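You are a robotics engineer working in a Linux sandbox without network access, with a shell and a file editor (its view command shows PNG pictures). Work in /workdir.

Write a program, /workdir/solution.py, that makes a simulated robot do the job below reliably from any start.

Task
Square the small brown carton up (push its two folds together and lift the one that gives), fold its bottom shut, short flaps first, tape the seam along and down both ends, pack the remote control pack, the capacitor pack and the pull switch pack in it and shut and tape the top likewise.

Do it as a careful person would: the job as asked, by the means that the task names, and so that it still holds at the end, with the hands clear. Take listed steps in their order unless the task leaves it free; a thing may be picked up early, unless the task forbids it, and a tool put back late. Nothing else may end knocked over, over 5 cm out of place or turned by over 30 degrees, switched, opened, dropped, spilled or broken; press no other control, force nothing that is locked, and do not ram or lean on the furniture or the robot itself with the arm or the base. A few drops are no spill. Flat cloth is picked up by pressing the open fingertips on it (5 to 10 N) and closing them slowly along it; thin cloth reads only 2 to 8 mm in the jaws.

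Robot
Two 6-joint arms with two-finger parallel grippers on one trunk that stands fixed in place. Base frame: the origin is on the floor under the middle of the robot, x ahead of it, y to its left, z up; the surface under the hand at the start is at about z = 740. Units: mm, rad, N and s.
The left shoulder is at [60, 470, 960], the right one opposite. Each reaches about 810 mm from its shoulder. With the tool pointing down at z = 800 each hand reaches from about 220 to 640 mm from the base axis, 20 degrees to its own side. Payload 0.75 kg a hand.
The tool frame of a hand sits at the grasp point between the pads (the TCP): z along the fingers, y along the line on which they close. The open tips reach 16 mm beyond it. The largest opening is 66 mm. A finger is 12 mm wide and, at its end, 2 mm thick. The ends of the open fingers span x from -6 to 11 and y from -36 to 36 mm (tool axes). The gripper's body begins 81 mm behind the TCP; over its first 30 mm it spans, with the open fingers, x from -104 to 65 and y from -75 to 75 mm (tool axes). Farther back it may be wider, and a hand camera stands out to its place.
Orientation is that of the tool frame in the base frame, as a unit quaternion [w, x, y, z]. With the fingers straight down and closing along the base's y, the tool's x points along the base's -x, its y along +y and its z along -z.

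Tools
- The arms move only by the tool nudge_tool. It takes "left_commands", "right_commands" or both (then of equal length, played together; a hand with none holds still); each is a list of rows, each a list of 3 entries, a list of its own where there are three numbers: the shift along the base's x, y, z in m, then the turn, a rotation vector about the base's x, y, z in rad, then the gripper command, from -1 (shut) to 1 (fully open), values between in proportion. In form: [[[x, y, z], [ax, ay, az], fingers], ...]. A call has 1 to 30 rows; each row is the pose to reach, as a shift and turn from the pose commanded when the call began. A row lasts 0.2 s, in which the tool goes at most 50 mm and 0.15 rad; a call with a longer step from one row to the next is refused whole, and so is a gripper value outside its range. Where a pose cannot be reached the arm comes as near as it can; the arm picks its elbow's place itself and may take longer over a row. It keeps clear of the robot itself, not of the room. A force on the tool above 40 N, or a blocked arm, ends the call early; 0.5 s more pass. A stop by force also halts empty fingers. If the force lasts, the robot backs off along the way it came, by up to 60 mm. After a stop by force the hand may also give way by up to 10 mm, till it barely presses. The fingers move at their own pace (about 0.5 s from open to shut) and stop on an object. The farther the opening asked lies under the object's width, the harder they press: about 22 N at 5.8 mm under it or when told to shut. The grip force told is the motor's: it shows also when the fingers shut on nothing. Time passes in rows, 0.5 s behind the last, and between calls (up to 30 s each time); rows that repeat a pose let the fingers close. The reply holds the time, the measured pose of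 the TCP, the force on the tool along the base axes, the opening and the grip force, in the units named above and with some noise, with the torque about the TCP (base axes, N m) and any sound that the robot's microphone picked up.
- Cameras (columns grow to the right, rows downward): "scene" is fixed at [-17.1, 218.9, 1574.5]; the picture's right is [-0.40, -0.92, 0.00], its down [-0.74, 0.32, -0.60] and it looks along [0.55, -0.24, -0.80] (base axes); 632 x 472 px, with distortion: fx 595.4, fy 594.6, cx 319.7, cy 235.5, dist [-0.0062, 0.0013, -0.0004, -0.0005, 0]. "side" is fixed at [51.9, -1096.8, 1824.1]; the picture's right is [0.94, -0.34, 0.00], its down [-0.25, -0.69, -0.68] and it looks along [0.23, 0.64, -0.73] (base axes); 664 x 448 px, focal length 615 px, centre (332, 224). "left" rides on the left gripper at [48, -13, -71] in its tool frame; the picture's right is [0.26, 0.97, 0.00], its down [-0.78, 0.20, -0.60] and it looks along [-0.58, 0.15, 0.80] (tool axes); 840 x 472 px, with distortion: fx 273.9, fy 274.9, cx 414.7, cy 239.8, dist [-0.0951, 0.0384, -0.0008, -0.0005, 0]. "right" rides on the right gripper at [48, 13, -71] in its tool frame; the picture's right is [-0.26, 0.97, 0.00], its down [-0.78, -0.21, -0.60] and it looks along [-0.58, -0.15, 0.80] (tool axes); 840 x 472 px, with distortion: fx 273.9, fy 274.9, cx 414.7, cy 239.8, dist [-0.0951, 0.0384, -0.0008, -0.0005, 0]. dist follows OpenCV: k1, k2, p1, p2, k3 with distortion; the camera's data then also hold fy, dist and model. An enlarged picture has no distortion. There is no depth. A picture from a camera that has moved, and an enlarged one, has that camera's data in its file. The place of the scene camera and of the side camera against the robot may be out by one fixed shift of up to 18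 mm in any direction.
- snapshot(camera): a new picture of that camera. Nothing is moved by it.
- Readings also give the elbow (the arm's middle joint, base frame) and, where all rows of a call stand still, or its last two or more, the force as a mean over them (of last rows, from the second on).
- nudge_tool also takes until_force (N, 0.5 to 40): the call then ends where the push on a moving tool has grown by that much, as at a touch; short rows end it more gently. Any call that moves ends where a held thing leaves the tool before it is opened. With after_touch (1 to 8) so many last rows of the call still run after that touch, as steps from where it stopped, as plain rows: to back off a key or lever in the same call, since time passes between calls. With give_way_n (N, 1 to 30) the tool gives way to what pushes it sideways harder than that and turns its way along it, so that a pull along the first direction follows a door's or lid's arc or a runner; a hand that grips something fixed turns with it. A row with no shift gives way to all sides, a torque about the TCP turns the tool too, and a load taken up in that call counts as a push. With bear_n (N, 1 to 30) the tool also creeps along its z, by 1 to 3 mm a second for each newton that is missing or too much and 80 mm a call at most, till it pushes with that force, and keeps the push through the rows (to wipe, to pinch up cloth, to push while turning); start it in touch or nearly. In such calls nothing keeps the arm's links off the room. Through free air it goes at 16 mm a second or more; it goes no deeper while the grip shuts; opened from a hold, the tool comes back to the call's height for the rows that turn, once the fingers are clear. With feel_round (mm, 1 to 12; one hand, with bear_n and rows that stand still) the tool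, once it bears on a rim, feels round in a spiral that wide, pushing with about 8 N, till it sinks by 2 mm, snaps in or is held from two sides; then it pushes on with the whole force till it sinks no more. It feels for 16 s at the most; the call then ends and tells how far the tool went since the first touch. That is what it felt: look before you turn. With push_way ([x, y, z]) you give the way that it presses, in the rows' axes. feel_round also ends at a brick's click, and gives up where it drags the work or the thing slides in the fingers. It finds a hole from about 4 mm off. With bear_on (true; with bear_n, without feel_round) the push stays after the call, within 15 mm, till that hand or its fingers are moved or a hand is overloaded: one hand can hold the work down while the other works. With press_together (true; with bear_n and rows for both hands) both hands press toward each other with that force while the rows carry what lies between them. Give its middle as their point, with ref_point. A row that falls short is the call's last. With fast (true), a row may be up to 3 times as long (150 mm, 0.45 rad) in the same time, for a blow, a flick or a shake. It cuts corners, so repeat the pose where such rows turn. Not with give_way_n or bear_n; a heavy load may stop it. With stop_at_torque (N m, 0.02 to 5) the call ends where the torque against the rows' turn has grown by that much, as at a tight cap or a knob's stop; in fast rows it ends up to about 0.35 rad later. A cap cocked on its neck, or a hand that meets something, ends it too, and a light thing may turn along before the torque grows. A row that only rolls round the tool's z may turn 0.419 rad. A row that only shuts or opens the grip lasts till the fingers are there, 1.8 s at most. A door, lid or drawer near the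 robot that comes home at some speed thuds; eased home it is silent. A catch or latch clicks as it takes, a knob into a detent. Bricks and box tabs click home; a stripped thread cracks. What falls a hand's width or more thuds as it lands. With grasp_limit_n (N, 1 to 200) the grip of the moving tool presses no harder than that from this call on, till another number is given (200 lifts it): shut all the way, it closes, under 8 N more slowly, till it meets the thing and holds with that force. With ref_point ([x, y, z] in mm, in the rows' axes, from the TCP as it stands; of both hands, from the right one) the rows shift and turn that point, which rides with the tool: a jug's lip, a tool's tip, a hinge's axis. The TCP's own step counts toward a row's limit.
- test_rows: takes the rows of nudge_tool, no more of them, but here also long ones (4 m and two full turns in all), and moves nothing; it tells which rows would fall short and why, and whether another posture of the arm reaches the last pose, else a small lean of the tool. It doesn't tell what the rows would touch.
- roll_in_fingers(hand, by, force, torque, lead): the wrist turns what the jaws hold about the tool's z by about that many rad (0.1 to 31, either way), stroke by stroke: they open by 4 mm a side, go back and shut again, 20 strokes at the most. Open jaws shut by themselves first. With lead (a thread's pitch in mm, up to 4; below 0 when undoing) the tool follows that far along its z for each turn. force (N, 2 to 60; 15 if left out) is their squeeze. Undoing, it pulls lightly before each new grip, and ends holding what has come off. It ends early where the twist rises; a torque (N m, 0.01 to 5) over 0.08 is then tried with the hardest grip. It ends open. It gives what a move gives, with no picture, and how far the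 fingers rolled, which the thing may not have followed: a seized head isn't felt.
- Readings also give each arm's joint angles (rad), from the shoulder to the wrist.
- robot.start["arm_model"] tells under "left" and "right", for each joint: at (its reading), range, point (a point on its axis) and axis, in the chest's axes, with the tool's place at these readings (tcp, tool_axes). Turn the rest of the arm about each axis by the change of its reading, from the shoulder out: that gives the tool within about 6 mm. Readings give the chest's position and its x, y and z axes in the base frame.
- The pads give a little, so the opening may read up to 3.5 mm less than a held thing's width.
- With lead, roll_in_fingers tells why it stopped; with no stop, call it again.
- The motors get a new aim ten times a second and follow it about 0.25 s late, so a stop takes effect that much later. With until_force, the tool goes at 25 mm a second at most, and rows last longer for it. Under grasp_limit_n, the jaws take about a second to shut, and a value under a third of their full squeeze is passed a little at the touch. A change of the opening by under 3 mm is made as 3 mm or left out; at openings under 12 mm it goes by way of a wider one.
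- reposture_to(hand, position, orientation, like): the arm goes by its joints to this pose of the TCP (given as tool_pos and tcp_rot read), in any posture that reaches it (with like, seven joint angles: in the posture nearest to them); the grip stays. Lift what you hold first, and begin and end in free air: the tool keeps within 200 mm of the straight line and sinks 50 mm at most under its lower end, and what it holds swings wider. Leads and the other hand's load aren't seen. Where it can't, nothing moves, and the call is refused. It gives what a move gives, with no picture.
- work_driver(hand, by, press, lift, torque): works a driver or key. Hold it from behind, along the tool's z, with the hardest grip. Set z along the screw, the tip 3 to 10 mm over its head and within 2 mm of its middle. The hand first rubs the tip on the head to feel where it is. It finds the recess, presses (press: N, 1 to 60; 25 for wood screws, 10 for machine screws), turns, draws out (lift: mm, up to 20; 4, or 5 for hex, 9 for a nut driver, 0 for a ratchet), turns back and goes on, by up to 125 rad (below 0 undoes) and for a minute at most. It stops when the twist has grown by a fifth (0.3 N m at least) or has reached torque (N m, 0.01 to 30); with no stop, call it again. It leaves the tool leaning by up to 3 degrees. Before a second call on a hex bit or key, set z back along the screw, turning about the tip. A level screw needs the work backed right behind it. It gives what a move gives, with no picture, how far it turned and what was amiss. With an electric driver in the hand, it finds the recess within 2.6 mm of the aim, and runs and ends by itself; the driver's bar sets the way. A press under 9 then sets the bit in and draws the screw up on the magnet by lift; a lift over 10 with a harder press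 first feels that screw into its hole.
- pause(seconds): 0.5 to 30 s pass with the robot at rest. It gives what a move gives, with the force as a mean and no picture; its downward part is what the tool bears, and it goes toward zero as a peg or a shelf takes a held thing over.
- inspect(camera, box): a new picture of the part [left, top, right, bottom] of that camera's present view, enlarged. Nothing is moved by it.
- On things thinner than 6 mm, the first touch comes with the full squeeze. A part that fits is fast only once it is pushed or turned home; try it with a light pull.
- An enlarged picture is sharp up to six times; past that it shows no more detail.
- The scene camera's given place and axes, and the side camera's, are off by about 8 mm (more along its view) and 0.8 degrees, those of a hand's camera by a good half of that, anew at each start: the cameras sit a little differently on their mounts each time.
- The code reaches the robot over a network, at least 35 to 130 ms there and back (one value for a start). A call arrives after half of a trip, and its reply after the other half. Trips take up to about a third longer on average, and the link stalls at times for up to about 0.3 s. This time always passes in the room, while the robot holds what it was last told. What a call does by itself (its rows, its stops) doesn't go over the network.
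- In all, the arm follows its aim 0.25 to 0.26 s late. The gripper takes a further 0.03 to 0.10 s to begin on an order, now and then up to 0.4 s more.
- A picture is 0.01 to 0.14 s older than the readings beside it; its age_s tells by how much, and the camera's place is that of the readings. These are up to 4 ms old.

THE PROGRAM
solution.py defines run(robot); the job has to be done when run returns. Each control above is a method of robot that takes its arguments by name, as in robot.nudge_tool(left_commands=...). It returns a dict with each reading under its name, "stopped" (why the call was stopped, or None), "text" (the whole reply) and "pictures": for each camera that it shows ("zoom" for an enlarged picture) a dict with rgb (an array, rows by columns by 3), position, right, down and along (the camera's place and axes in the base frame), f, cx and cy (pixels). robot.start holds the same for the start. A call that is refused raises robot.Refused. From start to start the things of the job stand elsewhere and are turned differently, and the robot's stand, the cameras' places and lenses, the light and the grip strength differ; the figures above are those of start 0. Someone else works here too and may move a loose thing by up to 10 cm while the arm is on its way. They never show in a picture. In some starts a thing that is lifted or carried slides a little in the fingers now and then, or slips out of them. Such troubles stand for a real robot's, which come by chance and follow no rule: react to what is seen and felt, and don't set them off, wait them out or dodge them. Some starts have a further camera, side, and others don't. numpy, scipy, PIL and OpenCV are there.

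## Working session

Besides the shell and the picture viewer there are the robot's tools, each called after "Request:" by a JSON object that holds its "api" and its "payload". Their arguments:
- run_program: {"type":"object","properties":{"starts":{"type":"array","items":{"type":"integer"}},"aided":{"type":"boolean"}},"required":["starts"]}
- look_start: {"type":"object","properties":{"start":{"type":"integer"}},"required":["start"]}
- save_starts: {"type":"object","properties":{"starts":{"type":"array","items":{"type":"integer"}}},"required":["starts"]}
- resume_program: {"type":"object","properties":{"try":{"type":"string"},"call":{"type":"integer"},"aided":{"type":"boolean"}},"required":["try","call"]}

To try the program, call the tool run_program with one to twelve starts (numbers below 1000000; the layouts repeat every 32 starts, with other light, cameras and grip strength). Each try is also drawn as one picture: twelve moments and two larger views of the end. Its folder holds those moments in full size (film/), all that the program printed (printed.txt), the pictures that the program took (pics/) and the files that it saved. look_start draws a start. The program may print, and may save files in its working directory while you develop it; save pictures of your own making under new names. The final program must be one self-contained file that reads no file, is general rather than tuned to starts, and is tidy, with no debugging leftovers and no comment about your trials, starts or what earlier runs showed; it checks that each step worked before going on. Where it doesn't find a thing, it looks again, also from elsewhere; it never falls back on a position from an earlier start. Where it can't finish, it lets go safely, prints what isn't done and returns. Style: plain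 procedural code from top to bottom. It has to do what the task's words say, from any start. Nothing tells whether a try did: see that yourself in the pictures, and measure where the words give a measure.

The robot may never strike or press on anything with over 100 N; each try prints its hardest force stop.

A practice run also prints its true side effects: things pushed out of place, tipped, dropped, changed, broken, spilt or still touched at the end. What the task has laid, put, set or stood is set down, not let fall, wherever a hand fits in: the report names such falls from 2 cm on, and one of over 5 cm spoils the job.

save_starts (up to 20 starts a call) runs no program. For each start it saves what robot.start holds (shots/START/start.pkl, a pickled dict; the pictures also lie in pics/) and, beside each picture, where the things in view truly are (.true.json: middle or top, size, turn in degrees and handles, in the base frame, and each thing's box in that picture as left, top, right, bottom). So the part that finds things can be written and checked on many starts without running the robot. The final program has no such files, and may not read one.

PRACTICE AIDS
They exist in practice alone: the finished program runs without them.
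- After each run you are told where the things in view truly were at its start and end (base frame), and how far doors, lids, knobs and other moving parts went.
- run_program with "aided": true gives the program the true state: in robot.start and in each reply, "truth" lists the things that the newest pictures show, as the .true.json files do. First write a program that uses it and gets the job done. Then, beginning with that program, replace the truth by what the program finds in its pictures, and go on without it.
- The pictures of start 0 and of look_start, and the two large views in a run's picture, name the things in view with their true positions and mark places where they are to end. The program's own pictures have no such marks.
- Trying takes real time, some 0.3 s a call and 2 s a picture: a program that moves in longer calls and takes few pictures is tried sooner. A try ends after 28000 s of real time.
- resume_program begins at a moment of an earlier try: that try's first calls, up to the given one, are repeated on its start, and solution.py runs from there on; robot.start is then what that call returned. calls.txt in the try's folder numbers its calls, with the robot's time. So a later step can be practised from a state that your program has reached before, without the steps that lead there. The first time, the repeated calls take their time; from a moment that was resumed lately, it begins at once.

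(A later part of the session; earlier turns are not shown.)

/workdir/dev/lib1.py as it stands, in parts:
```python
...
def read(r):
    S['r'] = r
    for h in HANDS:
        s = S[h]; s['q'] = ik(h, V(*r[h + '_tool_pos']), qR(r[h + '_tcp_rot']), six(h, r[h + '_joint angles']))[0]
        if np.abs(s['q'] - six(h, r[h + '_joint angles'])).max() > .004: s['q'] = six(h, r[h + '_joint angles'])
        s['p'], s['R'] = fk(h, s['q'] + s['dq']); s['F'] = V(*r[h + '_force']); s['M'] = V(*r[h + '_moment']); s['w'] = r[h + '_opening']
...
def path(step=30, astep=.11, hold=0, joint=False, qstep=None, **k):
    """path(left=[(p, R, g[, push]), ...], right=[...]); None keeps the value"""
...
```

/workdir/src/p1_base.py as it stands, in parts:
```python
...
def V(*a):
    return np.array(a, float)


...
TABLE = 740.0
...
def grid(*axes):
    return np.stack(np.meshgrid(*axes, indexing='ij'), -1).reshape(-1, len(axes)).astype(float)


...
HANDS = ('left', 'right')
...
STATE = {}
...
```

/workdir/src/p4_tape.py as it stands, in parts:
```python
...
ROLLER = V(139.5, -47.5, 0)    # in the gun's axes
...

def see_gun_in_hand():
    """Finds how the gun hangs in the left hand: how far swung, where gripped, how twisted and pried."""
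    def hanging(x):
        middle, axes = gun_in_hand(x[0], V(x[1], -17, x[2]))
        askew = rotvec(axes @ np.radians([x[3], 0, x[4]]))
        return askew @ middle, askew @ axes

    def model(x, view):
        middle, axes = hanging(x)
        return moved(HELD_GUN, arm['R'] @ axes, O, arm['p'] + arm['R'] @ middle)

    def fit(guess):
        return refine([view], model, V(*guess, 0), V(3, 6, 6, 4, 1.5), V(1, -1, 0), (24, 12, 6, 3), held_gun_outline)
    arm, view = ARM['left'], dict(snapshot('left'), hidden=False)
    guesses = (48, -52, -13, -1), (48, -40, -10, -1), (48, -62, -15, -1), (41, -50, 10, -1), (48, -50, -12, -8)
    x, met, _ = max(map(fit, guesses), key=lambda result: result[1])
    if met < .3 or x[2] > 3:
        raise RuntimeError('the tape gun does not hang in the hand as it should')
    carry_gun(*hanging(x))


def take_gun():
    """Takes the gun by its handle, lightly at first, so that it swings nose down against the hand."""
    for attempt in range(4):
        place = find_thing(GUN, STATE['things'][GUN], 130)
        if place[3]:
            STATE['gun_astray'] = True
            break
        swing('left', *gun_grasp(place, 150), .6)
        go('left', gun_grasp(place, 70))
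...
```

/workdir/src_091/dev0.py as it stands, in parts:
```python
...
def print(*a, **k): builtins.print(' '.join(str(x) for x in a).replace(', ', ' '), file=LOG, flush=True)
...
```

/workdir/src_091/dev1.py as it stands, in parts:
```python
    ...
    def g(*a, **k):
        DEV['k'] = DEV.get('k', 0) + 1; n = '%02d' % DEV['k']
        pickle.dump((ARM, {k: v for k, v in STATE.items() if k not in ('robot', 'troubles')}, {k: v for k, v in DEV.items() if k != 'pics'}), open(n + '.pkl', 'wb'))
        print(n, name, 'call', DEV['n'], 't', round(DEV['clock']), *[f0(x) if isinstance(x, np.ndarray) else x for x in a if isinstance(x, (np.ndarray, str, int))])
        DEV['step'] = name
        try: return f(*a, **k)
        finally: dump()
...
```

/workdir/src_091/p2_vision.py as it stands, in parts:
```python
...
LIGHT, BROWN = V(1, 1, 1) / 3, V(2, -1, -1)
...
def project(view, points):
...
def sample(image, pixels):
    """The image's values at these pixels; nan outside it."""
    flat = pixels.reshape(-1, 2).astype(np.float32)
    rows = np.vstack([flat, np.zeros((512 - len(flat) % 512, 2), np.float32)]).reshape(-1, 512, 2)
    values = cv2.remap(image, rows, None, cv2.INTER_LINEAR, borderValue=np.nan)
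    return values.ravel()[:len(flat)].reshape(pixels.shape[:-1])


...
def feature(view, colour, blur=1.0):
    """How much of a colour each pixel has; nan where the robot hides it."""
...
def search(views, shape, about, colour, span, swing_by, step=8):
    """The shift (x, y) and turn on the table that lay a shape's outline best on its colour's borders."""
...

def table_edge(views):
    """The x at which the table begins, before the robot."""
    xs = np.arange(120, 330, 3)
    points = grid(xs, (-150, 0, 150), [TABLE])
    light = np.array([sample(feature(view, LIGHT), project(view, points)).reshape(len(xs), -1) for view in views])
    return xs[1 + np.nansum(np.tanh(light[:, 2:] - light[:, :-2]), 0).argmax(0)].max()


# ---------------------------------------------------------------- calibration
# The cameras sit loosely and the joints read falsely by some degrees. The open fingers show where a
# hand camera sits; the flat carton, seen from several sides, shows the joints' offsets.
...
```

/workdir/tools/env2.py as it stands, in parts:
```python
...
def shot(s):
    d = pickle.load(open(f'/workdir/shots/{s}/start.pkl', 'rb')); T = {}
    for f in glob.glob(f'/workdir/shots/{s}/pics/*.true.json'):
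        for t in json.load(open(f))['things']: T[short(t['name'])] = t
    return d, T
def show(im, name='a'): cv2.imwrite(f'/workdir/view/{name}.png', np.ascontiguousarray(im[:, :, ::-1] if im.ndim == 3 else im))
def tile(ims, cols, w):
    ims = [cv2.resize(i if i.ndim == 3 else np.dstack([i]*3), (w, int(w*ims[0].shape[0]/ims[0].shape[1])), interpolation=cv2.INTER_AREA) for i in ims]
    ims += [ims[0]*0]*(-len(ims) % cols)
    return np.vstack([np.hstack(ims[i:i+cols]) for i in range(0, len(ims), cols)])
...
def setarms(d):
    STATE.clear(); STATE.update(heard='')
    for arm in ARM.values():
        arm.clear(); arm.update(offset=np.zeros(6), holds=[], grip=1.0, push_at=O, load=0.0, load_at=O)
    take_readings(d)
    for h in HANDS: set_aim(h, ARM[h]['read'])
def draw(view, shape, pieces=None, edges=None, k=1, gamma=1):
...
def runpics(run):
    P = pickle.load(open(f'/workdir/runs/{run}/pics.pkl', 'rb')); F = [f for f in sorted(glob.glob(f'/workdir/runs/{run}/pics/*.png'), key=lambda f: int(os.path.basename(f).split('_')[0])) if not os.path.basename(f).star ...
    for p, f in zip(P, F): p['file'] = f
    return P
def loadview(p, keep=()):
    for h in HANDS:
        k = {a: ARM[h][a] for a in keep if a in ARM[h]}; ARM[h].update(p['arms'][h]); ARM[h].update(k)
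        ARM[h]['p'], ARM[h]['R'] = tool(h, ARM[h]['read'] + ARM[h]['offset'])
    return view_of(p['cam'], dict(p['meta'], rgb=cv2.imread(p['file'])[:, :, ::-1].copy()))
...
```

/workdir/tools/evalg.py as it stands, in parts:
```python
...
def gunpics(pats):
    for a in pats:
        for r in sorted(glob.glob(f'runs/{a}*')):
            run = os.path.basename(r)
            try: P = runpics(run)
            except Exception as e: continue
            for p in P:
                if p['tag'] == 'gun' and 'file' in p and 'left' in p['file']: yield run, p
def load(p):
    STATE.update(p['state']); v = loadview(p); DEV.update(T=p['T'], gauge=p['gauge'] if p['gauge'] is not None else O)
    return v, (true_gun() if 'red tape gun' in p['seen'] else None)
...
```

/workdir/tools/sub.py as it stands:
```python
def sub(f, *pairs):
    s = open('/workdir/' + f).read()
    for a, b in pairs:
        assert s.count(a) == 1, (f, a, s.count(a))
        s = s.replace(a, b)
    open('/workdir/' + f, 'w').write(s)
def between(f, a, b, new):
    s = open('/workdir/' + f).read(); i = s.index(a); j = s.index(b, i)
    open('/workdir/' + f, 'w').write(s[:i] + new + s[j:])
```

View /workdir/view/a.png

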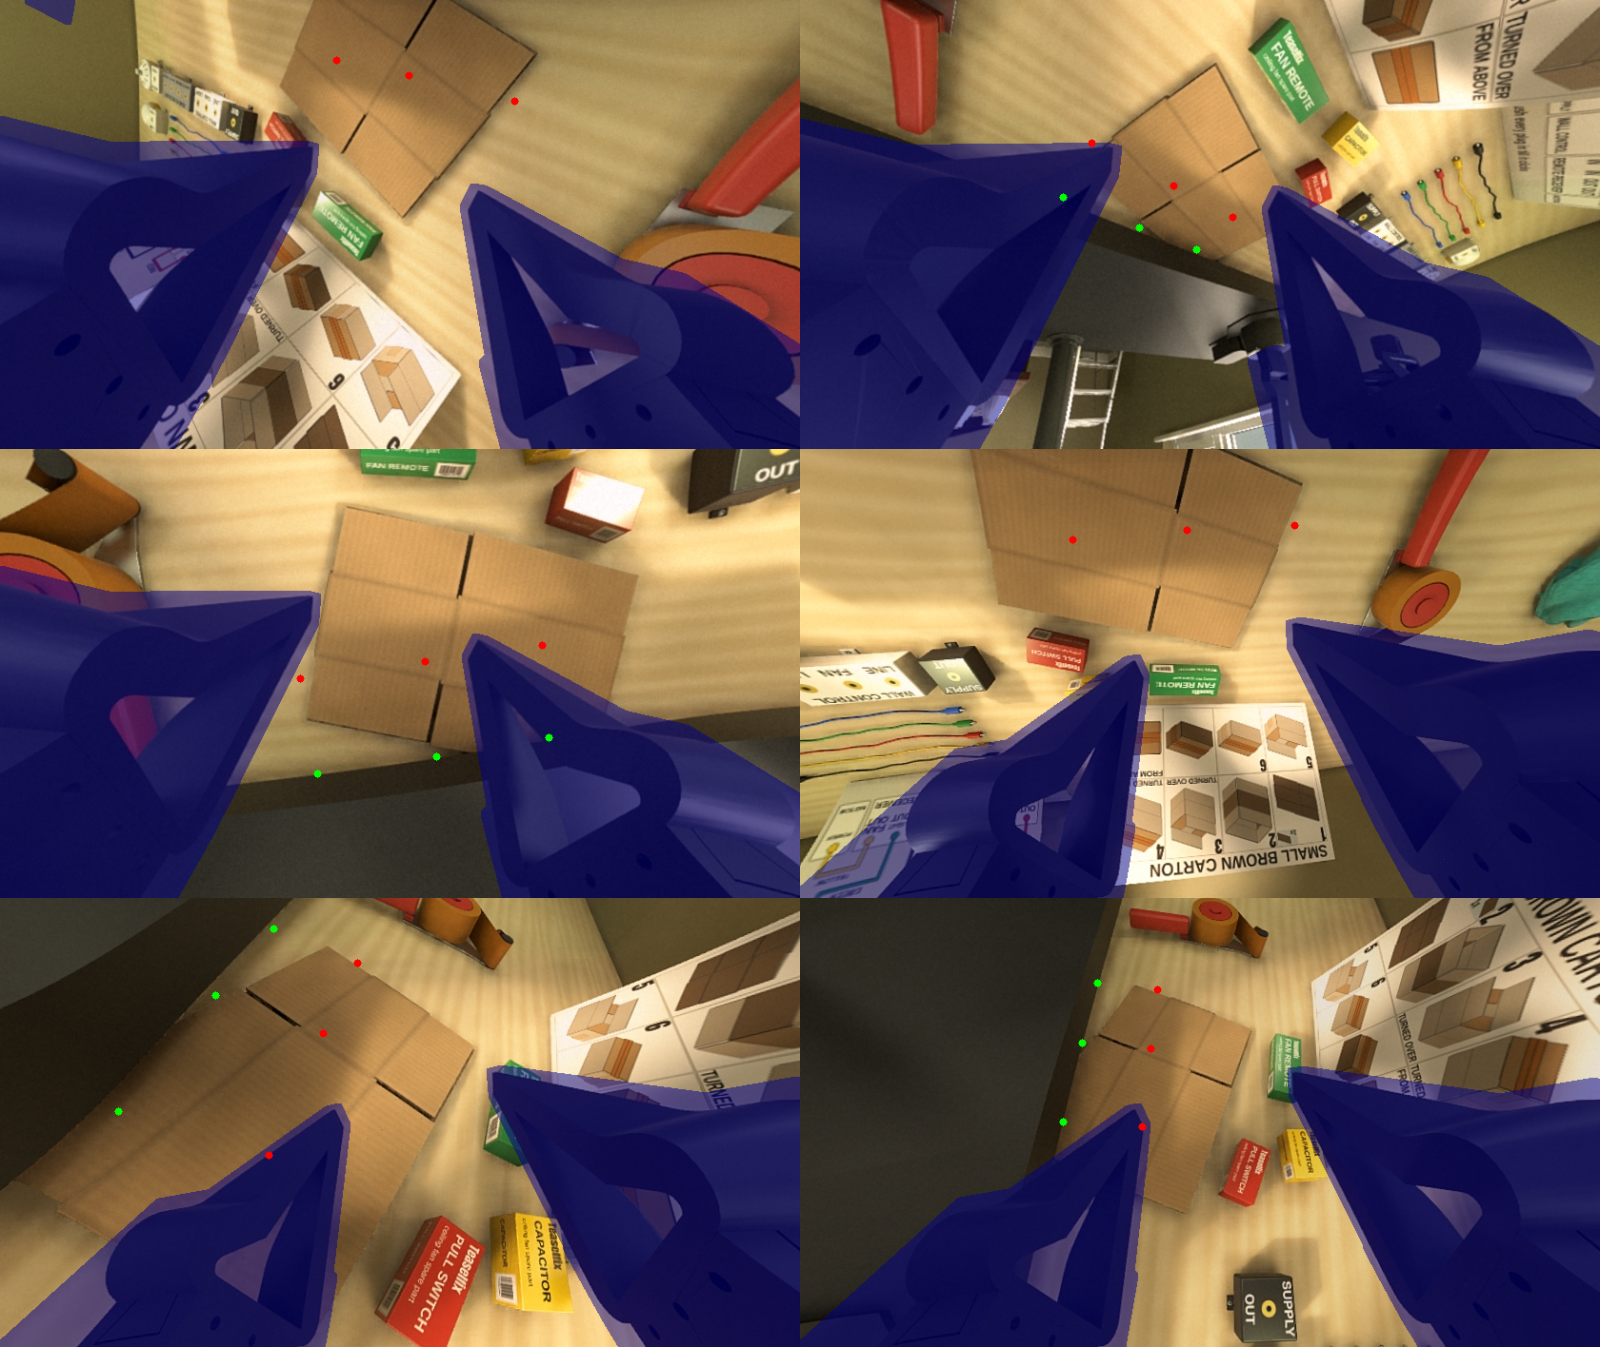

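```bash
cd /workdir; cat > /tmp/e.py <<'EOF'
exec(open('/workdir/tools/sub.py').read())
s=open('src/p2_vision.py').read(); i=s.index('def table_edge'); j=s.index('# ---------------------------------------------------------------- calibration')
s=s[:i]+'''def table_edge(views):
    """The x at which the table begins, before the robot; its edge may run a little aslant."""
    lines, ys = grid(np.arange(120, 330, 3), np.linspace(-.12, .12, 13)), np.linspace(-300, 300, 13)
    points = (lines[:, :1] + lines[:, 1:] * ys)[..., None] * X + ys[:, None] * Y + TABLE * Z
    light = np.array([[sample(feature(view, LIGHT), project(view, points + X * d)) for view in views] for d in (-3, 3)])
    x, slant = lines[np.nansum(np.tanh(light[1] - light[0]), (0, 2)).argmax()]
    return x + 150 * abs(slant)


'''+s[j:]
open('src/p2_vision.py','w').write(s)
EOF
python3 /tmp/e.py; cat > /tmp/te.py <<'EOF'
exec(open('/workdir/tools/env2.py').read())
setarms(shot(0)[0])
for run in sorted(glob.glob('runs/07[07]_*')+glob.glob('runs/08[67]_*')+glob.glob('runs/09*')):
    run=os.path.basename(run); P=runpics(run)
    L=[p for p in P if p['tag']=='carton']
    if not L: continue
    last=L[0]; V_=[]
    for p in P[:16:3]:
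        for h in HANDS:
            for k in ('offset','mount'): p['arms'][h][k]=last['arms'][h][k]
        V_.append(loadview(p))
    print(run[4:], last['state']['edge'], round(table_edge(V_)), end=' | ')
EOF
python3 /tmp/te.py
```

```text
start0 240 240 | start14 162 162 | start17 192 195 | start19 243 243 | start24 195 192 | start5 177 174 | start0 240 240 | start15 192 192 | start17 192 195 | start19 243 243 | start2 189 192 | start23 192 192 | start25 192 192 | start6 243 159 | start33 189 189 | start35 237 237 | start39 192 192 | start45 195 195 | start52 240 240 | start55 192 192 | start36 189 189 | start40 186 186 | start41 192 189 | start42 192 192 | start44 201 201 | start48 195 195 | start42 192 192 | start50 231 231 | start53 243 240 | start54 189 186 | start74 195 195 | start80 195 195 | start87 189 189 | start32 243 243 | start34 189 189 | start37 165 165 | start38 285 165 | start50 234 231 | start53 243 243 | 
```

```bash
cd /workdir; f(){ grep -h "tape_near\|tape_along\|run_tape+7" $1 | sed -E 's/ l\[[^]]*\] F/ F/; s/ r\[[^]]*\] F\[[^]]*\] w[0-9]+//; s/ w2[0-9]//; s/ c\[([0-9-]+ [0-9-]+ [0-9-]+) [0-9]+ ([^]]*)\] z[0-9]+/ c[\1|\2]/' | cut -c1-170; }; f runs/092_start34/trace.txt | sed -n 11,32p; echo; f runs/092_start53/trace.txt | sed -n 11,30p; grep "    gun" runs/092_start34/log.txt runs/092_start53/log.txt
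```

```text
178 348 tape_along+9 c[326 4 39|90 91 90 91] rol[89 -8 68] b46 pry-0.9 mod[86 -5 68] aim[74 -3 66]
484 911 run_tape+7 F[-1 -1 -1] c[349 1 41|90 91 90 91] rol[-155 -7 69] b48 pry-0.3 mod[-154 -8 68] aim[253 216 108]
486 912 tape_near_en+6 F[1 0 -2] c[349 1 41|90 91 90 91] rol[-145 -13 8] b47 pry-0.1 mod[-148 -7 7] aim[-155 2 66]
487 913 tape_near_en+7 F[0 -1 -2] c[349 1 41|90 91 90 91] rol[-145 -12 5] b47 pry-0.3 mod[-147 -7 4] aim[-146 -6 4]
488 915 tape_near_en+10 F[-2 -15 -4] c[349 1 41|90 91 90 91] rol[-130 -11 -4] b48 pry-1.8 mod[-128 -3 -3] aim[-146 -6 4] rip
489 917 tape_near_en+12 F[-3 -6 -9] c[348 1 41|90 91 90 91] rol[-129 -14 40] b48 pry-3.3 mod[-123 -6 41] aim[-127 -6 4] snap rip
490 919 tape_near_en+14 F[0 -1 -7] c[349 1 41|90 90 90 90] rol[-105 -18 75] b48 pry-0.8 mod[-106 -10 76] aim[-128 -6 50]
491 921 tape_along+2 F[1 -6 4] c[348 1 41|90 90 90 90] rol[-76 -14 66] b47 pry-0.2 mod[-79 -9 66] aim[-127 -6 82]
492 924 tape_along+7 c[348 1 41|90 90 90 90] rol[-75 -14 66] b47 pry-0.2 mod[-78 -9 67] aim[-86 -6 66]
493 931 tape_along+8 F[-5 2 3] c[349 1 41|90 90 90 90] rol[69 -13 68] b46 pry-0.9 mod[66 -10 68] aim[-86 -6 66] snap rip rip
494 932 tape_along+8 F[-4 2 3] c[349 1 41|90 90 90 90] rol[81 -11 68] b46 pry-1.4 mod[80 -9 68] aim[62 -7 65] rip
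495 936 tape_along+9 c[349 1 41|90 90 90 90] rol[82 -12 68] b46 pry-1.3 mod[81 -10 67] aim[74 -7 66]
610 1148 run_tape+7 F[0 -1 -2] c[351 1 41|90 90 90 90] rol[-152 6 70] b47 pry-0.3 mod[-153 0 69] aim[252 217 108]
612 1150 tape_near_en+6 F[1 -1 -1] c[351 1 41|90 90 90 90] rol[-144 -6 8] b47 pry-0.1 mod[-148 0 6] aim[-154 11 66]
613 1151 tape_near_en+7 F[-1 2 -2] c[351 1 41|90 90 90 90] rol[-142 -5 5] b46 pry-0.1 mod[-145 -2 4] aim[-147 0 4]
614 1152 tape_near_en+10 F[-1 -15 -4] c[351 1 41|90 90 90 90] rol[-131 -7 -2] b47 pry-2.8 mod[-125 3 -1] aim[-147 0 4] rip
615 1155 tape_near_en+12 F[-3 -4 -9] c[351 1 41|90 90 90 90] rol[-132 -5 41] b46 pry-5.5 mod[-117 0 43] aim[-128 0 4] snap rip rip
616 1157 tape_near_en+14 F[-1 0 -8] c[351 1 41|90 90 90 90] rol[-101 -13 80] b47 pry-1.0 mod[-102 -5 80] aim[-125 0 50]
617 1159 tape_along+2 F[1 -8 6] c[351 1 41|90 90 90 90] rol[-75 -5 66] b45 pry-0.6 mod[-77 -1 66] aim[-124 0 82] rip
618 1162 tape_along+7 c[351 1 41|90 90 90 90] rol[-76 -3 66] b46 pry-1.0 mod[-77 -1 66] aim[-87 0 66]
619 1169 tape_along+8 F[-4 3 4] c[351 1 41|90 90 90 90] rol[69 -2 67] b44 pry-0.8 mod[66 -3 67] aim[-87 0 66] rip rip rip rip
620 1170 tape_along+8 F[-6 2 3] c[351 1 41|90 90 90 90] rol[80 0 67] b44 pry-1.3 mod[79 -2 67] aim[58 -1 65] rip

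169 353 tape_along+9 c[334 21 40|90 91 90 91] rol[71 10 69] b46 pry-1.0 mod[78 -1 64] aim[75 -3 66] rip
426 829 run_tape+7 F[0 0 -1] c[354 0 43|90 90 90 90] rol[-153 2 72] b48 pry-0.6 mod[-151 -5 70] aim[260 209 108]
428 831 tape_near_en+6 F[1 -1 -2] c[354 0 43|90 90 90 90] rol[-144 -8 8] b49 pry0.2 mod[-148 -2 6] aim[-155 8 66]
429 832 tape_near_en+7 F[-1 7 -4] c[353 0 43|90 90 90 90] rol[-145 -13 6] b49 pry-0.1 mod[-147 -5 5] aim[-146 -3 4]
430 834 tape_near_en+10 F[-2 -14 -4] c[353 0 43|90 90 90 90] rol[-131 -6 -4] b49 pry-4.0 mod[-121 1 -3] aim[-146 -3 4] rip
431 837 tape_near_en+12 F[-3 -4 -8] c[353 0 43|90 90 90 90] rol[-130 -9 40] b48 pry-7.8 mod[-107 -7 43] aim[-127 -3 4]
432 839 tape_near_en+14 F[1 -2 -7] c[354 0 43|90 90 90 90] rol[-100 -13 77] b48 pry-0.3 mod[-101 -8 78] aim[-122 -3 50] snap rip
433 841 tape_along+2 F[2 -9 6] c[354 0 43|90 90 90 90] rol[-77 -5 66] b46 pry-0.2 mod[-78 -7 67] aim[-121 -3 82] rip
434 844 tape_along+7 c[354 0 43|90 90 90 90] rol[-73 -5 66] b47 pry0.6 mod[-78 -6 67] aim[-87 -3 66]
435 851 tape_along+8 F[-4 2 4] c[354 0 43|90 90 90 90] rol[63 -2 68] b45 pry-1.7 mod[65 -6 68] aim[-87 -3 66] rip rip rip rip
436 852 tape_along+8 F[-6 3 2] c[354 0 43|90 90 90 90] rol[79 -1 67] b45 pry-1.1 mod[80 -6 67] aim[61 -1 65] rip
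437 857 tape_along+9 c[354 0 43|90 90 90 90] rol[79 -2 67] b45 pry-1.1 mod[80 -6 67] aim[73 -1 66]
503 981 run_tape+7 F[0 -2 -1] c[355 1 44|90 90 90 90] rol[-149 -7 67] b49 pry0.3 mod[-151 -8 64] aim[259 207 108]
505 983 tape_near_en+6 F[1 -2 -1] c[355 1 44|90 90 90 90] rol[-144 -18 8] b49 pry0.0 mod[-146 -10 6] aim[-151 -1 66]
506 984 tape_near_en+7 F[-1 6 -4] c[355 1 44|90 90 90 90] rol[-145 -12 2] b49 pry-0.1 mod[-147 -6 0] aim[-146 -9 4]
507 985 tape_near_en+10 F[-1 -14 -4] c[355 1 44|90 90 90 90] rol[-128 -11 -4] b48 pry-3.4 mod[-119 -8 -4] aim[-146 -9 4] rip
508 988 tape_near_en+12 F[-2 -4 -9] c[355 1 44|90 90 90 90] rol[-129 -13 39] b48 pry-7.3 mod[-106 -10 41] aim[-127 -9 4] snap rip rip
509 991 tape_near_en+14 F[1 -9 -3] c[355 1 44|90 90 90 90] rol[-95 -16 80] b48 pry-0.1 mod[-96 -15 81] aim[-119 -9 50] rip
510 993 tape_along+2 F[1 -9 7] c[355 1 44|90 90 90 90] rol[-78 -10 65] b48 pry-0.0 mod[-79 -11 67] aim[-118 -9 82] rip
511 996 tape_along+7 c[355 1 44|90 90 90 90] rol[-76 -11 66] b47 pry0.3 mod[-79 -11 67] aim[-86 -9 66] rip
runs/092_start34/log.txt:    gun 50 [-52 -17 -13] off [2 0 -8]
runs/092_start34/log.txt:    gun 46 [-52 -17 -14] off [0 2 7]
runs/092_start34/log.txt:    gun 48 [-51 -17 -12] off [2 -2 -7]
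runs/092_start34/log.txt:    gun 46 [-50 -17 -13] off [0 3 7]
runs/092_start34/log.txt:    gun 49 [-53 -17 -14] off [2 0 -6]
runs/092_start34/log.txt:    gun 46 [-53 -17 -15] off [0 3 6]
runs/092_start53/log.txt:    gun 49 [-53 -17 -14] off [2 -2 -5]
runs/092_start53/log.txt:    gun 50 [-56 -17 -15] off [1 -6 -9]
runs/092_start53/log.txt:    gun 50 [-49 -17 -12] off [3 2 -4]
runs/092_start53/log.txt:    gun 47 [-48 -17 -14] off [1 2 5]
runs/092_start53/log.txt:    gun 49 [-49 -17 -11] off [3 3 -3]
runs/092_start53/log.txt:    gun 47 [-49 -17 -14] off [2 3 7]
```

```bash
cd /workdir; cat > tools/lat2.py <<'EOF'
"""true lateral of the roller less the attempt's aside, per station"""
import sys,re,glob,pickle,numpy as np,collections
rows=[]
for d in sorted(sum([glob.glob('/workdir/runs/%s*'%a) for a in sys.argv[1:]],[])):
    L=open(d+'/log.txt').read().split('\n'); T=open(d+'/trace.txt').read().split('\n')
    marks=[(int(l.split()[3]),l) for l in L if re.match(r'\d+ [a-z_]+ call',l)]
    for (c,l),(c2,_) in zip(marks,marks[1:]):
        if 'run_tape' not in l: continue
        aside=int(l.split()[-1]); P=[]
        for t in T:
            m=re.search(r'^(\d+) \d+ (\S+) .* z(\d+) rol\[([^]]*)\] b(\S+) pry(\S+) mod\[([^]]*)\]',t)
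            if m and c<int(m[1])<=c2: P.append((m[2],int(m[3]),*map(int,m[4].split()),*map(int,m[7].split())))
        def first(f): return next(((p[3]-aside,p[6]-aside) for p in P if f(p)),(np.nan,np.nan))
        st=[first(lambda p:'near' in p[0] and p[2]>-135 and p[4]<15),first(lambda p:'near' in p[0] and 30<p[4]<65 and p[2]>-135),first(lambda p:'near' in p[0] and p[4]>70),first(lambda p:'along' in p[0]),first(lambda p:'along' in p[0] and p[2]>40),first(lambda p:'far' in p[0]),first(lambda p:'far' in p[0] and p[4]<46 and p[2]<130),first(lambda p:'far' in p[0] and p[4]<20)]
        rows.append((d.split('/')[-1],P[0][1]<830,np.array(st)))
print('stations: near low, near high, over corner, top -80, top 70, top 100, far high, far low')
for top in (False,True):
    A=np.array([r[2] for r in rows if r[1]==top])
    print('top' if top else 'bottom',len(A)); print(' true',np.nanmean(A[:,:,0],0).round(1),'sd',np.nanstd(A[:,:,0],0).round(1)); print(' model',np.nanmean(A[:,:,1],0).round(1),'sd',np.nanstd(A[:,:,1],0).round(1)); print(' true-model',np.nanmean(A[:,:,0]-A[:,:,1],0).round(1),'sd',np.nanstd(A[:,:,0]-A[:,:,1],0).round(1))
    print(' min',np.nanmin(A[:,:,0],0),'max',np.nanmax(A[:,:,0],0))
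if '-v' in sys.argv:
    for r in rows: print(r[0],'TB'[not r[1]],r[2][:,0])
EOF
python3 tools/lat2.py 086 087 091 092; python3 tools/lat2.py 091 092 -v | tail -52
```

```text
stations: near low, near high, over corner, top -80, top 70, top 100, far high, far low
bottom 43
 true [-0.6 -4.3 -7.9 -4.1 -3.  -1.2  3.2  2.8] sd [4.6 4.7 4.5 3.9 3.5 5.7 6.5 6.8]
 model [ 0.3 -4.3 -7.  -4.1 -3.9 -4.  -4.6 -5.2] sd [1.9 2.3 1.7 2.3 2.2 2.7 4.5 2.5]
 true-model [-0.9  0.  -0.9 -0.   0.8  2.8  7.8  8. ] sd [4.6 4.1 4.3 2.9 2.8 4.  6.2 7.2]
 min [ -9. -14. -16. -11. -10. -12. -19. -10.] max [13.  8.  3. 10. 10. 10. 16. 16.]
top 44
 true [ 0.1 -1.8 -7.7 -3.  -1.7  0.6  4.2  1.9] sd [4.8 5.2 5.1 4.9 4.1 4.6 6.6 6. ]
 model [ 1.1 -2.  -6.7 -3.7 -3.5 -2.5 -2.7 -3.2] sd [2.1 2.1 1.6 1.6 2.  2.1 3.9 1.9]
 true-model [-0.9  0.2 -1.   0.7  1.8  3.1  6.9  5.1] sd [5.3 5.3 5.3 4.9 3.5 3.3 8.4 5.6]
 min [-10. -13. -16. -15. -11.  -9.  -7.  -9.] max [ 9.  9.  3.  9.  9. 12. 24. 17.]
 true [ 0.3 -3.  -7.1 -3.4 -1.5  2.6  5.   4.6] sd [5.6 5.2 5.5 4.5 3.7 4.6 7.1 6. ]
 model [ 0.7 -3.8 -6.8 -4.  -3.7 -2.4 -2.3 -4.4] sd [1.5 1.7 1.2 2.3 1.5 1.5 4.9 1.6]
 true-model [-0.4  0.8 -0.3  0.5  2.1  5.   7.3  9.1] sd [5.9 5.2 5.1 3.6 2.9 4.1 4.4 5. ]
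 min [ -9. -12. -16. -10.  -7.  -6. -19.  -8.] max [13.  8.  3. 10. 10. 10. 16. 16.]
top 21
 true [-1.8 -3.1 -8.  -2.7 -1.   3.2  4.6  3. ] sd [5.1 5.5 5.5 4.9 3.9 4.1 3.4 5.1]
 model [ 1.  -2.5 -6.8 -4.  -3.6 -1.   0.4 -2.6] sd [1.9 2.  1.5 1.4 1.3 1.4 1.2 1.6]
 true-model [-2.7 -0.7 -1.2  1.3  2.7  4.2  4.2  5.6] sd [6.  6.  5.8 5.4 3.7 3.7 3.2 4.7]
 min [-10. -13. -16.  -8.  -7.  -4.   0.  -4.] max [ 9.  9.  3.  9.  9. 12. 12. 14.]
091_start50 B [ -3 -10 -11  -5   1   7   8   7]
091_start50 B [ -1  -7 -13  -5  -1   3   4   2]
091_start50 B [  0  -6 -12  -7  -1   8  10   9]
091_start50 B [  0  -8 -10  -6  -4   8   8   6]
091_start50 B [ -9  -8 -15 -10  -4   0   7   6]
091_start50 T [ -8  -8 -13  -5  -2   6   7   7]
091_start50 T [ 2 -2 -8 -1  0  3  5  5]
091_start53 B [7 7 3 3 4 6 7 2]
091_start53 T [ 0 -7 -9 -3 -2  4  5  1]
091_start53 T [ 5.  4.  2.  9.  6.  9. nan nan]
091_start53 T [ 9  6  3  7  7  9 12 14]
091_start53 T [ 6  9  2  7  9 12 12 13]
091_start53 T [-3  2 -6  0 -1  4  6  3]
091_start53 T [ -6  -4 -13  -8   0   3   4   1]
091_start54 B [-1 -6 -2 -2 -2  0  2  0]
091_start54 T [-4 -4 -9 -6 -5 -1  0 -1]
091_start54 T [ 3  1 -8 -3 -3 -1  2 -1]
091_start74 B [ 0 -2 -7 -5 -1  3  9 15]
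091_start74 B [ -6  -5 -11  -5  -2   4   7   7]
091_start74 B [-1 -4 -8 -1 -1  6 16 16]
091_start74 B [-4 -4 -4 -1 -2  6  4  4]
091_start74 T [ 2  2 -2  2  1  3  5  6]
091_start74 T [-5 -2 -6 -4  0  5  6  7]
091_start80 B [ 4 -1 -9 -7 -3 -1  1 -3]
091_start80 T [ 5  0 -2 -4 -4 -1  0 -3]
091_start87 B [ 9  2 -1 -1 -1  1  3  0]
091_start87 B [  7.   1.   2.  10.  nan   1. -19.  nan]
092_start32 B [ 2  3 -5 -2 -2  4  5  1]
092_start32 T [-10 -10 -16  -8  -6  -4   1  -2]
092_start34 B [ -7 -12 -16  -7  -6  -4  -4  -8]
092_start34 T [ -5  -8 -12  -8  -7  -3   1  -3]
092_start34 T [ -7  -5 -13  -5  -2   5   6   4]
092_start37 B [ 6  4 -2 -2  0  2  4  0]
092_start37 T [ -1  -5 -10  -6  -4  -1   1  -4]
092_start38 B [ 1. -5. -6. -2. -4. -5. nan nan]
092_start38 B [  0.  -1. -11.  -6.  -7.  -4.  nan  nan]
092_start38 B [-1. -4. -7. -8. -7. -6. nan nan]
092_start50 B [ -9  -8 -13  -9   1   9  11  12]
092_start50 T [ -5  -6 -11  -5  -1   4   7  10]
092_start50 T [ -4 -13 -14  -6  -2   0   2  -1]
092_start53 B [13  8  2  3 10 10 12  7]
092_start53 T [ -6  -9 -13  -5  -2   7   3   1]
092_start53 T [ -5  -7 -10  -4  -2   5   6   2]
```

```bash
cd /workdir; cat > /tmp/te.py <<'EOF'
exec(open('/workdir/tools/env2.py').read())
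setarms(shot(0)[0]); ims=[]
for run in ('092_start34','092_start53'):
    for p in [p for p in runpics(run) if p['tag']=='gun' and p['step']=='run_tape'][:2]:
        STATE.update(p['state']); v=loadview(p); v['hidden']=v['hidden']&False
        ims.append(draw(v,p['state']['guesses'][0]['shape'],gamma=.7))
show(tile(ims,2,840))
EOF
python3 /tmp/te.py; cat tools/evalg.py
```

```text
exec(open('/workdir/tools/env2.py').read())
def gunpics(pats):
    for a in pats:
        for r in sorted(glob.glob(f'runs/{a}*')):
            run = os.path.basename(r)
            try: P = runpics(run)
            except Exception as e: continue
            for p in P:
                if p['tag'] == 'gun' and 'file' in p and 'left' in p['file']: yield run, p
def load(p):
    STATE.update(p['state']); v = loadview(p); DEV.update(T=p['T'], gauge=p['gauge'] if p['gauge'] is not None else O)
    return v, (true_gun() if 'red tape gun' in p['seen'] else None)
if __name__ == '__main__':
    exec(os.environ.get('P',''))
    _refine = refine
    def refine(*a, **k):
        r = _refine(*a, **k); DEV.setdefault('fits', []).append(r); return r
    E = []; ims = []
    for run, p in gunpics([a for a in sys.argv[1:] if a[0] == '0']):
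        v, t = load(p); DEV['fits'] = []; snapshot = lambda h: v
        try: see_gun_in_hand(); ok = True
        except RuntimeError: ok = False
        x, met, ed = max(DEV['fits'], key=lambda f: f[1]); m, g = STATE['gun']
        if t is None: continue
        off = (m + g @ ROLLER - t[0] - t[1] @ ROLLER) @ g
        if ok: E.append(np.r_[off, p['step'] == 'run_tape', met])
        if 'v' in sys.argv or not ok or abs(off[2]) > 11: print(run, p['n'], p['step'][:4], 'met %.2f' % met, f1(x), 'off', f0(off), '|', gun_words(*t))
    E = np.array(E)
    for k in (0, 1): print(k, (E[:, 3] == k).sum(), 'mean', E[E[:, 3] == k, :3].mean(0), 'sd', E[E[:, 3] == k, :3].std(0), 'met', np.percentile(E[E[:, 3] == k, 4], (0, 10, 50)))
```

View /workdir/view/a.png

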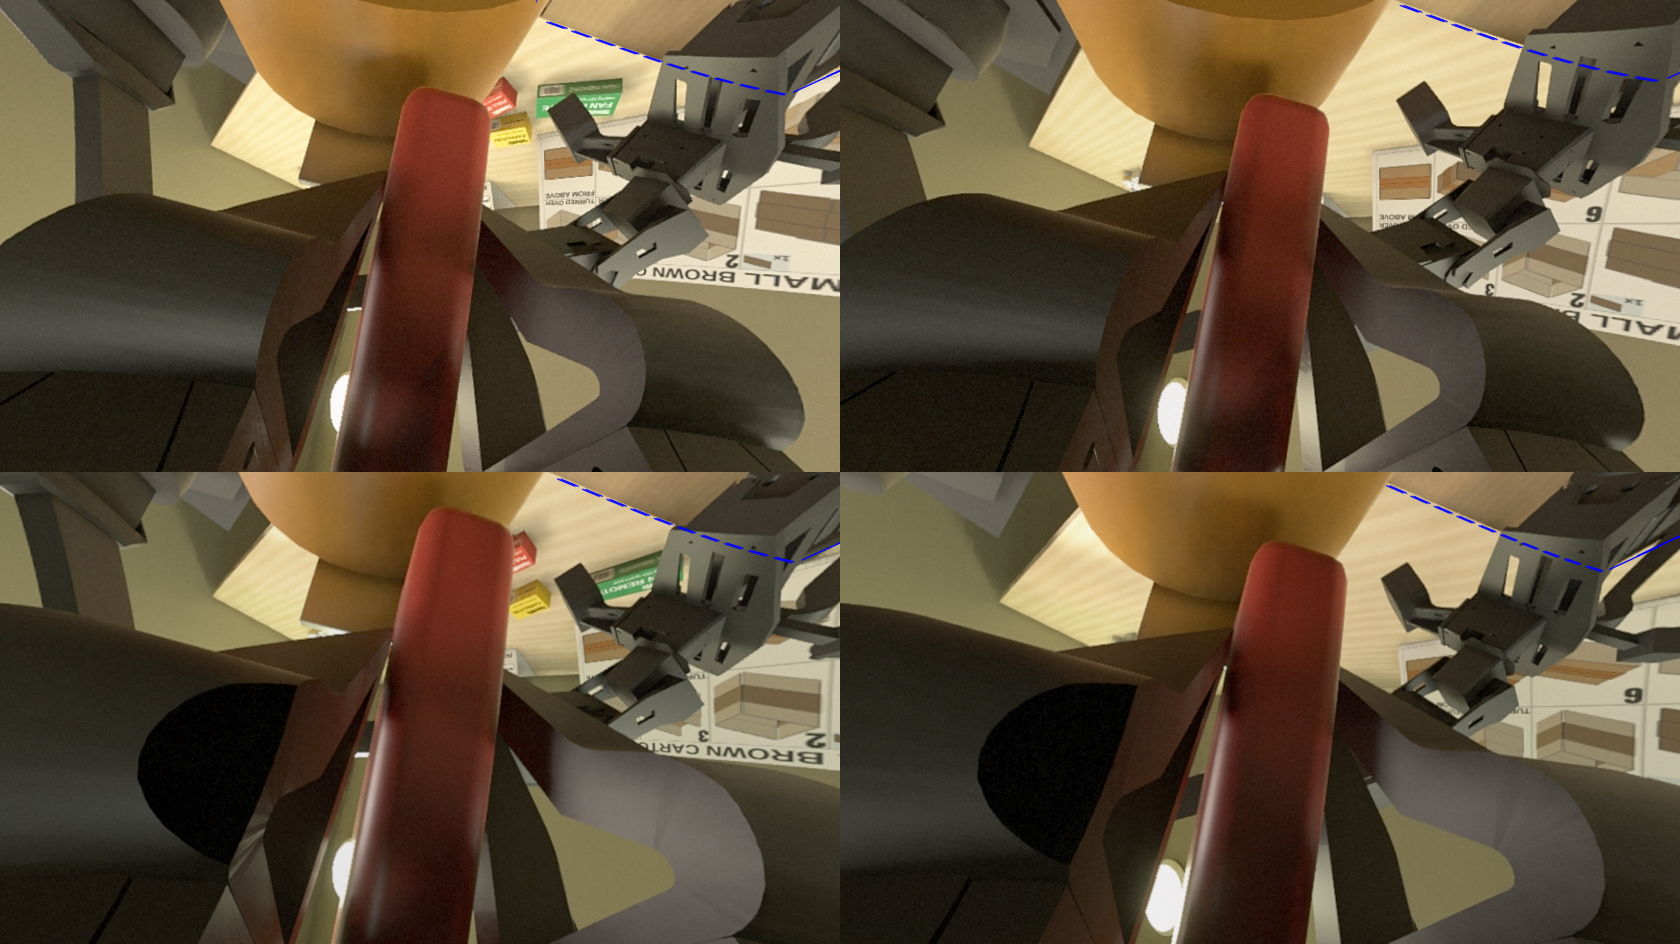

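```bash
cd /workdir; python3 tools/evalg.py 091_start53 092 v 2>&1 | cut -c1-170
```

```text
091_start53 158 take met 0.66 [49.7, -51.4, -12.7, -0.7, -0.6] off [2, -1, -10] | beta 47 pry 0.1 lean -2.5 tcp [-49.7, -16.2, -13.7] roller [139, 31, 129]
091_start53 161 run_ met 0.53 [50.4, -58.8, -13.8, -1.5, -1.1] off [1, -3, -6] | beta 48 pry 0.3 lean 1.3 tcp [-57.7, -18.2, -14.6] roller [141, 31, 138]
091_start53 415 take met 0.70 [49.8, -47.3, -10.7, -0.3, 0.5] off [3, 3, -6] | beta 49 pry 0.5 lean -2.1 tcp [-45.5, -16.2, -11.9] roller [132, 32, 130]
091_start53 418 run_ met 0.66 [48.2, -46.8, -11.8, -0.6, 0.7] off [1, 0, 3] | beta 49 pry -0.2 lean 1.7 tcp [-45.6, -18.6, -13.1] roller [130, 29, 132]
091_start53 498 take met 0.63 [49.3, -50.8, -13.3, -0.9, -0.7] off [2, -1, -4] | beta 48 pry 0.3 lean 1.5 tcp [-48.5, -17.2, -13.1] roller [135, 31, 131]
091_start53 501 run_ met 0.57 [49.9, -51.7, -13.8, -0.7, -1.2] off [2, -4, -8] | beta 48 pry 0.2 lean -0.4 tcp [-49.8, -18.2, -15.0] roller [138, 30, 130]
091_start53 569 take met 0.63 [49.4, -51.0, -13.0, -0.9, -0.8] off [2, -2, -7] | beta 47 pry 0.1 lean -0.1 tcp [-49.6, -17.0, -13.7] roller [138, 31, 130]
091_start53 572 run_ met 0.57 [49.6, -51.6, -13.8, -1.1, -1.1] off [2, -5, -6] | beta 48 pry -0.2 lean 2.0 tcp [-49.6, -18.6, -15.3] roller [138, 29, 131]
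091_start53 644 take met 0.57 [49.1, -51.3, -13.3, -0.3, -0.5] off [3, -1, -5] | beta 47 pry 0.3 lean 2.0 tcp [-49.0, -17.7, -13.8] roller [137, 31, 130]
091_start53 647 run_ met 0.60 [49.8, -50.7, -14.8, -1.4, -1.3] off [1, -5, -7] | beta 48 pry 0.1 lean 1.2 tcp [-49.5, -18.6, -15.7] roller [138, 30, 129]
091_start53 720 take met 0.63 [49.6, -51.2, -12.7, -0.6, -0.4] off [2, 0, -6] | beta 48 pry 0.3 lean -1.2 tcp [-49.1, -17.1, -13.0] roller [136, 31, 131]
091_start53 723 run_ met 0.60 [47.3, -50.1, -14.9, -1.6, 0.2] off [0, -1, 3] | beta 48 pry -0.2 lean -1.0 tcp [-49.5, -18.0, -15.1] roller [137, 29, 131]
091_start53 798 take met 0.68 [50.7, -54.0, -11.0, -1.4, -0.8] off [1, -3, -4] | beta 49 pry -0.2 lean -0.9 tcp [-52.7, -17.0, -11.2] roller [134, 30, 138]
091_start53 801 run_ met 0.57 [47.8, -55.7, -11.6, -0.7, 0.9] off [1, 2, 4] | beta 49 pry -0.1 lean -0.3 tcp [-54.5, -17.9, -13.0] roller [136, 29, 139]
092_start32 157 take met 0.55 [47.9, -51.2, -13.2, -2.4, -0.7] off [1, -2, -3] | beta 47 pry 0.1 lean 0.0 tcp [-50.6, -17.8, -13.2] roller [140, 30, 129]
092_start32 160 run_ met 0.53 [48.9, -50.5, -13.6, -1.3, -1.0] off [1, -2, -5] | beta 47 pry 0.1 lean 1.4 tcp [-49.9, -16.5, -12.1] roller [138, 32, 130]
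092_start32 415 take met 0.55 [48.3, -51.4, -13.2, -2.2, -0.8] off [1, -1, -1] | beta 47 pry 0.5 lean 2.7 tcp [-50.7, -17.8, -12.8] roller [138, 32, 131]
092_start32 418 run_ met 0.54 [46.2, -50.2, -14.7, -3.6, 0.4] off [1, 5, 7] | beta 47 pry 0.6 lean 0.3 tcp [-49.8, -16.1, -12.3] roller [138, 33, 130]
092_start34 165 take met 0.56 [49.6, -52.2, -13.4, -3.1, -0.1] off [2, 0, -8] | beta 47 pry -0.4 lean -3.0 tcp [-50.8, -16.1, -13.2] roller [140, 29, 130]
092_start34 168 run_ met 0.54 [46.3, -52.0, -14.2, -3.2, 1.0] off [0, 2, 7] | beta 47 pry -0.3 lean -1.0 tcp [-52.4, -17.2, -12.4] roller [139, 29, 133]
092_start34 431 take met 0.62 [40.0, -54.6, 10.4, 2.6, 0.4] off [39, -2, 137] | beta 40 pry -0.3 lean 1.3 tcp [-53.0, -17.0, 7.6] roller [143, 29, 130]
092_start34 482 take met 0.55 [48.3, -51.2, -12.1, -2.9, -0.1] off [2, -2, -7] | beta 47 pry -0.7 lean -5.3 tcp [-49.1, -15.5, -13.1] roller [141, 28, 127]
092_start34 485 run_ met 0.63 [46.3, -50.5, -13.4, -3.2, 1.0] off [0, 3, 7] | beta 48 pry -0.3 lean -0.8 tcp [-50.1, -16.7, -11.7] roller [137, 30, 132]
092_start34 608 take met 0.54 [48.8, -52.7, -14.3, -2.9, 0.1] off [2, 0, -6] | beta 47 pry -0.5 lean -0.8 tcp [-51.3, -17.0, -13.9] roller [142, 29, 129]
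092_start34 611 run_ met 0.63 [45.6, -53.0, -15.0, -2.7, 0.9] off [0, 3, 6] | beta 47 pry -0.1 lean -1.3 tcp [-53.0, -16.3, -13.4] roller [143, 30, 130]
092_start37 180 take met 0.59 [47.4, -52.5, -16.1, -4.0, 0.5] off [1, 1, 4] | beta 47 pry -0.1 lean -1.0 tcp [-52.2, -17.8, -13.5] roller [140, 29, 132]
092_start37 183 run_ met 0.58 [48.9, -54.6, -14.9, -1.7, -0.6] off [1, 0, -4] | beta 47 pry 0.3 lean -0.3 tcp [-53.9, -16.7, -14.1] roller [142, 32, 132]
092_start37 453 take met 0.62 [48.0, -50.9, -15.1, -3.2, 0.3] off [1, 1, 2] | beta 48 pry 0.2 lean -1.1 tcp [-50.3, -17.8, -13.1] roller [138, 30, 131]
092_start37 456 run_ met 0.61 [47.3, -51.6, -15.6, -2.3, 0.2] off [1, 2, 5] | beta 48 pry 0.2 lean 1.4 tcp [-50.8, -17.2, -13.6] roller [137, 31, 132]
092_start38 187 take met 0.59 [48.4, -51.4, -14.9, -1.6, -0.5] off [1, -4, -1] | beta 48 pry -0.3 lean 0.9 tcp [-50.5, -18.8, -13.7] roller [138, 28, 131]
092_start38 190 run_ met 0.56 [47.6, -51.7, -15.0, -0.3, -0.3] off [1, -2, 1] | beta 47 pry -0.8 lean 1.6 tcp [-50.1, -15.4, -13.6] roller [139, 30, 130]
092_start38 254 take met 0.62 [48.8, -52.5, -13.4, -0.8, -0.3] off [1, -4, -1] | beta 48 pry -0.4 lean 1.7 tcp [-51.7, -19.3, -13.5] roller [137, 27, 134]
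092_start38 257 run_ met 0.57 [47.9, -52.2, -14.8, -0.4, -0.4] off [1, -1, -1] | beta 47 pry -0.9 lean -1.1 tcp [-50.9, -14.2, -13.7] roller [140, 30, 131]
092_start38 323 take met 0.57 [48.7, -49.5, -13.0, -1.4, -0.5] off [0, -5, 2] | beta 49 pry -0.8 lean 0.6 tcp [-49.3, -18.8, -12.5] roller [134, 26, 134]
092_start38 326 run_ met 0.60 [49.6, -54.7, -11.9, -0.4, -0.5] off [0, -1, 2] | beta 50 pry -0.5 lean -0.1 tcp [-54.6, -15.0, -10.4] roller [134, 31, 141]
092_start50 188 take met 0.56 [48.6, -52.6, -13.6, -1.4, -0.4] off [6, -3, -2] | beta 47 pry -0.1 lean 1.1 tcp [-47.2, -18.5, -10.9] roller [136, 29, 129]
092_start50 191 run_ met 0.59 [46.1, -52.4, -15.7, -2.7, 0.6] off [-1, 0, 9] | beta 47 pry 0.2 lean 0.0 tcp [-53.2, -20.4, -11.7] roller [140, 28, 133]
092_start50 479 take met 0.60 [47.7, -51.5, -13.4, -0.9, -0.2] off [3, -4, 5] | beta 48 pry -0.9 lean 1.3 tcp [-47.6, -18.5, -9.7] roller [133, 26, 133]
092_start50 482 run_ met 0.53 [47.3, -55.0, -15.0, -2.7, 0.3] off [-2, 0, 6] | beta 48 pry 0.3 lean -0.2 tcp [-57.2, -19.7, -11.3] roller [141, 29, 137]
092_start50 555 take met 0.60 [49.2, -46.7, -11.2, -2.8, 0.2] off [4, -2, 4] | beta 49 pry -0.6 lean -1.1 tcp [-42.4, -18.5, -7.1] roller [126, 27, 132]
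092_start50 558 run_ met 0.65 [48.1, -49.4, -12.8, -1.7, 0.3] off [-1, 1, 6] | beta 49 pry 0.6 lean -1.9 tcp [-50.9, -19.0, -9.8] roller [133, 30, 136]
092_start53 156 take met 0.67 [48.6, -52.5, -13.8, -1.1, -0.6] off [2, -2, -5] | beta 47 pry 0.0 lean -1.9 tcp [-50.8, -16.7, -13.5] roller [140, 30, 129]
092_start53 159 run_ met 0.53 [50.0, -56.3, -15.0, -1.5, -1.2] off [1, -6, -9] | beta 47 pry -0.3 lean -0.9 tcp [-55.6, -17.9, -15.8] roller [144, 28, 133]
092_start53 424 take met 0.67 [49.7, -49.0, -12.2, 0.1, 0.2] off [3, 2, -4] | beta 48 pry 0.4 lean 0.3 tcp [-46.9, -16.8, -12.3] roller [133, 32, 131]
092_start53 427 run_ met 0.67 [46.9, -48.4, -13.5, -2.3, 1.0] off [1, 2, 5] | beta 48 pry -0.2 lean -1.6 tcp [-47.4, -17.3, -14.1] roller [135, 29, 130]
092_start53 501 take met 0.68 [49.0, -49.3, -11.2, -0.5, 0.6] off [3, 3, -3] | beta 48 pry 0.4 lean 0.3 tcp [-47.5, -17.2, -11.6] roller [133, 32, 131]
092_start53 504 run_ met 0.69 [47.4, -49.0, -13.5, -1.8, 0.8] off [2, 3, 7] | beta 49 pry 0.3 lean 2.3 tcp [-47.6, -18.5, -13.6] roller [132, 30, 133]
0 23 mean [ 1.98 -1.15 -2.88] sd [1.3  2.29 3.94] met [0.54 0.55 0.6 ]
1 23 mean [ 0.67 -0.33  1.39] sd [0.96 2.82 5.69] met [0.53 0.53 0.58]
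```

```bash
cd /workdir; cat > /tmp/g2.py <<'EOF'
__name__='x'
exec(open('/workdir/tools/evalg.py').read())
import multiprocessing; cv2.setNumThreads(1)
setarms(shot(0)[0])
src=open('src/p4_tape.py').read(); i=src.index('def see_gun_in_hand'); j=src.index('def take_gun'); base=src[i:j]
variants=[('V(3, 6, 6, 4, 1.5)',48),('V(1, 6, 6, 3, .5)',48),('V(.5, 6, 6, 3, .2)',47.7),('V(.5, 6, 3, 1, .2)',47.7),('V(.2, 6, 6, 3, .1)',47.7)]
def one(run):
    out=[]
    for _,p in gunpics([run]):
        if p['step']!='run_tape': continue
        v,t=load(p)
        if t is None: continue
        globals()['snapshot']=lambda h: v; row=[]
        for sp,b in variants:
            exec(base.replace('V(3, 6, 6, 4, 1.5)',sp).replace('(48, ','(%s, '%b),globals())
            try: see_gun_in_hand(); m,g=STATE['gun']; row.append((m+g@ROLLER-t[0]-t[1]@ROLLER)@g)
            except RuntimeError: row.append(O*np.nan)
        row.append(t[0]+t[1]@ROLLER); out.append(row)
    return out
R=[os.path.basename(r) for a in ('086','087','091','092') for r in sorted(glob.glob('runs/'+a+'*'))]
E=np.array(sum(multiprocessing.Pool(2).map(one,R,1),[]))
for k,vv in enumerate(variants+['true']): print(vv,np.isnan(E[:,k,0]).sum(),'mean',np.nanmean(E[:,k],0),'sd',np.nanstd(E[:,k],0),'max',np.nanmax(np.abs(E[:,k]-np.nanmean(E[:,k],0)),0))
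EOF
timeout 560 python3 /tmp/g2.py
```

```text
Traceback (most recent call last):
  File "/tmp/g2.py", line 21, in <module>
    E=np.array(sum(multiprocessing.Pool(2).map(one,R,1),[]))
                   ~~~~~~~~~~~~~~~~~~~~~~~~~~~^^^^^^^^^
_pickle.PicklingError: Can't pickle <function one at 0x7fbbed7937e0>: import of module 'x' failed
```

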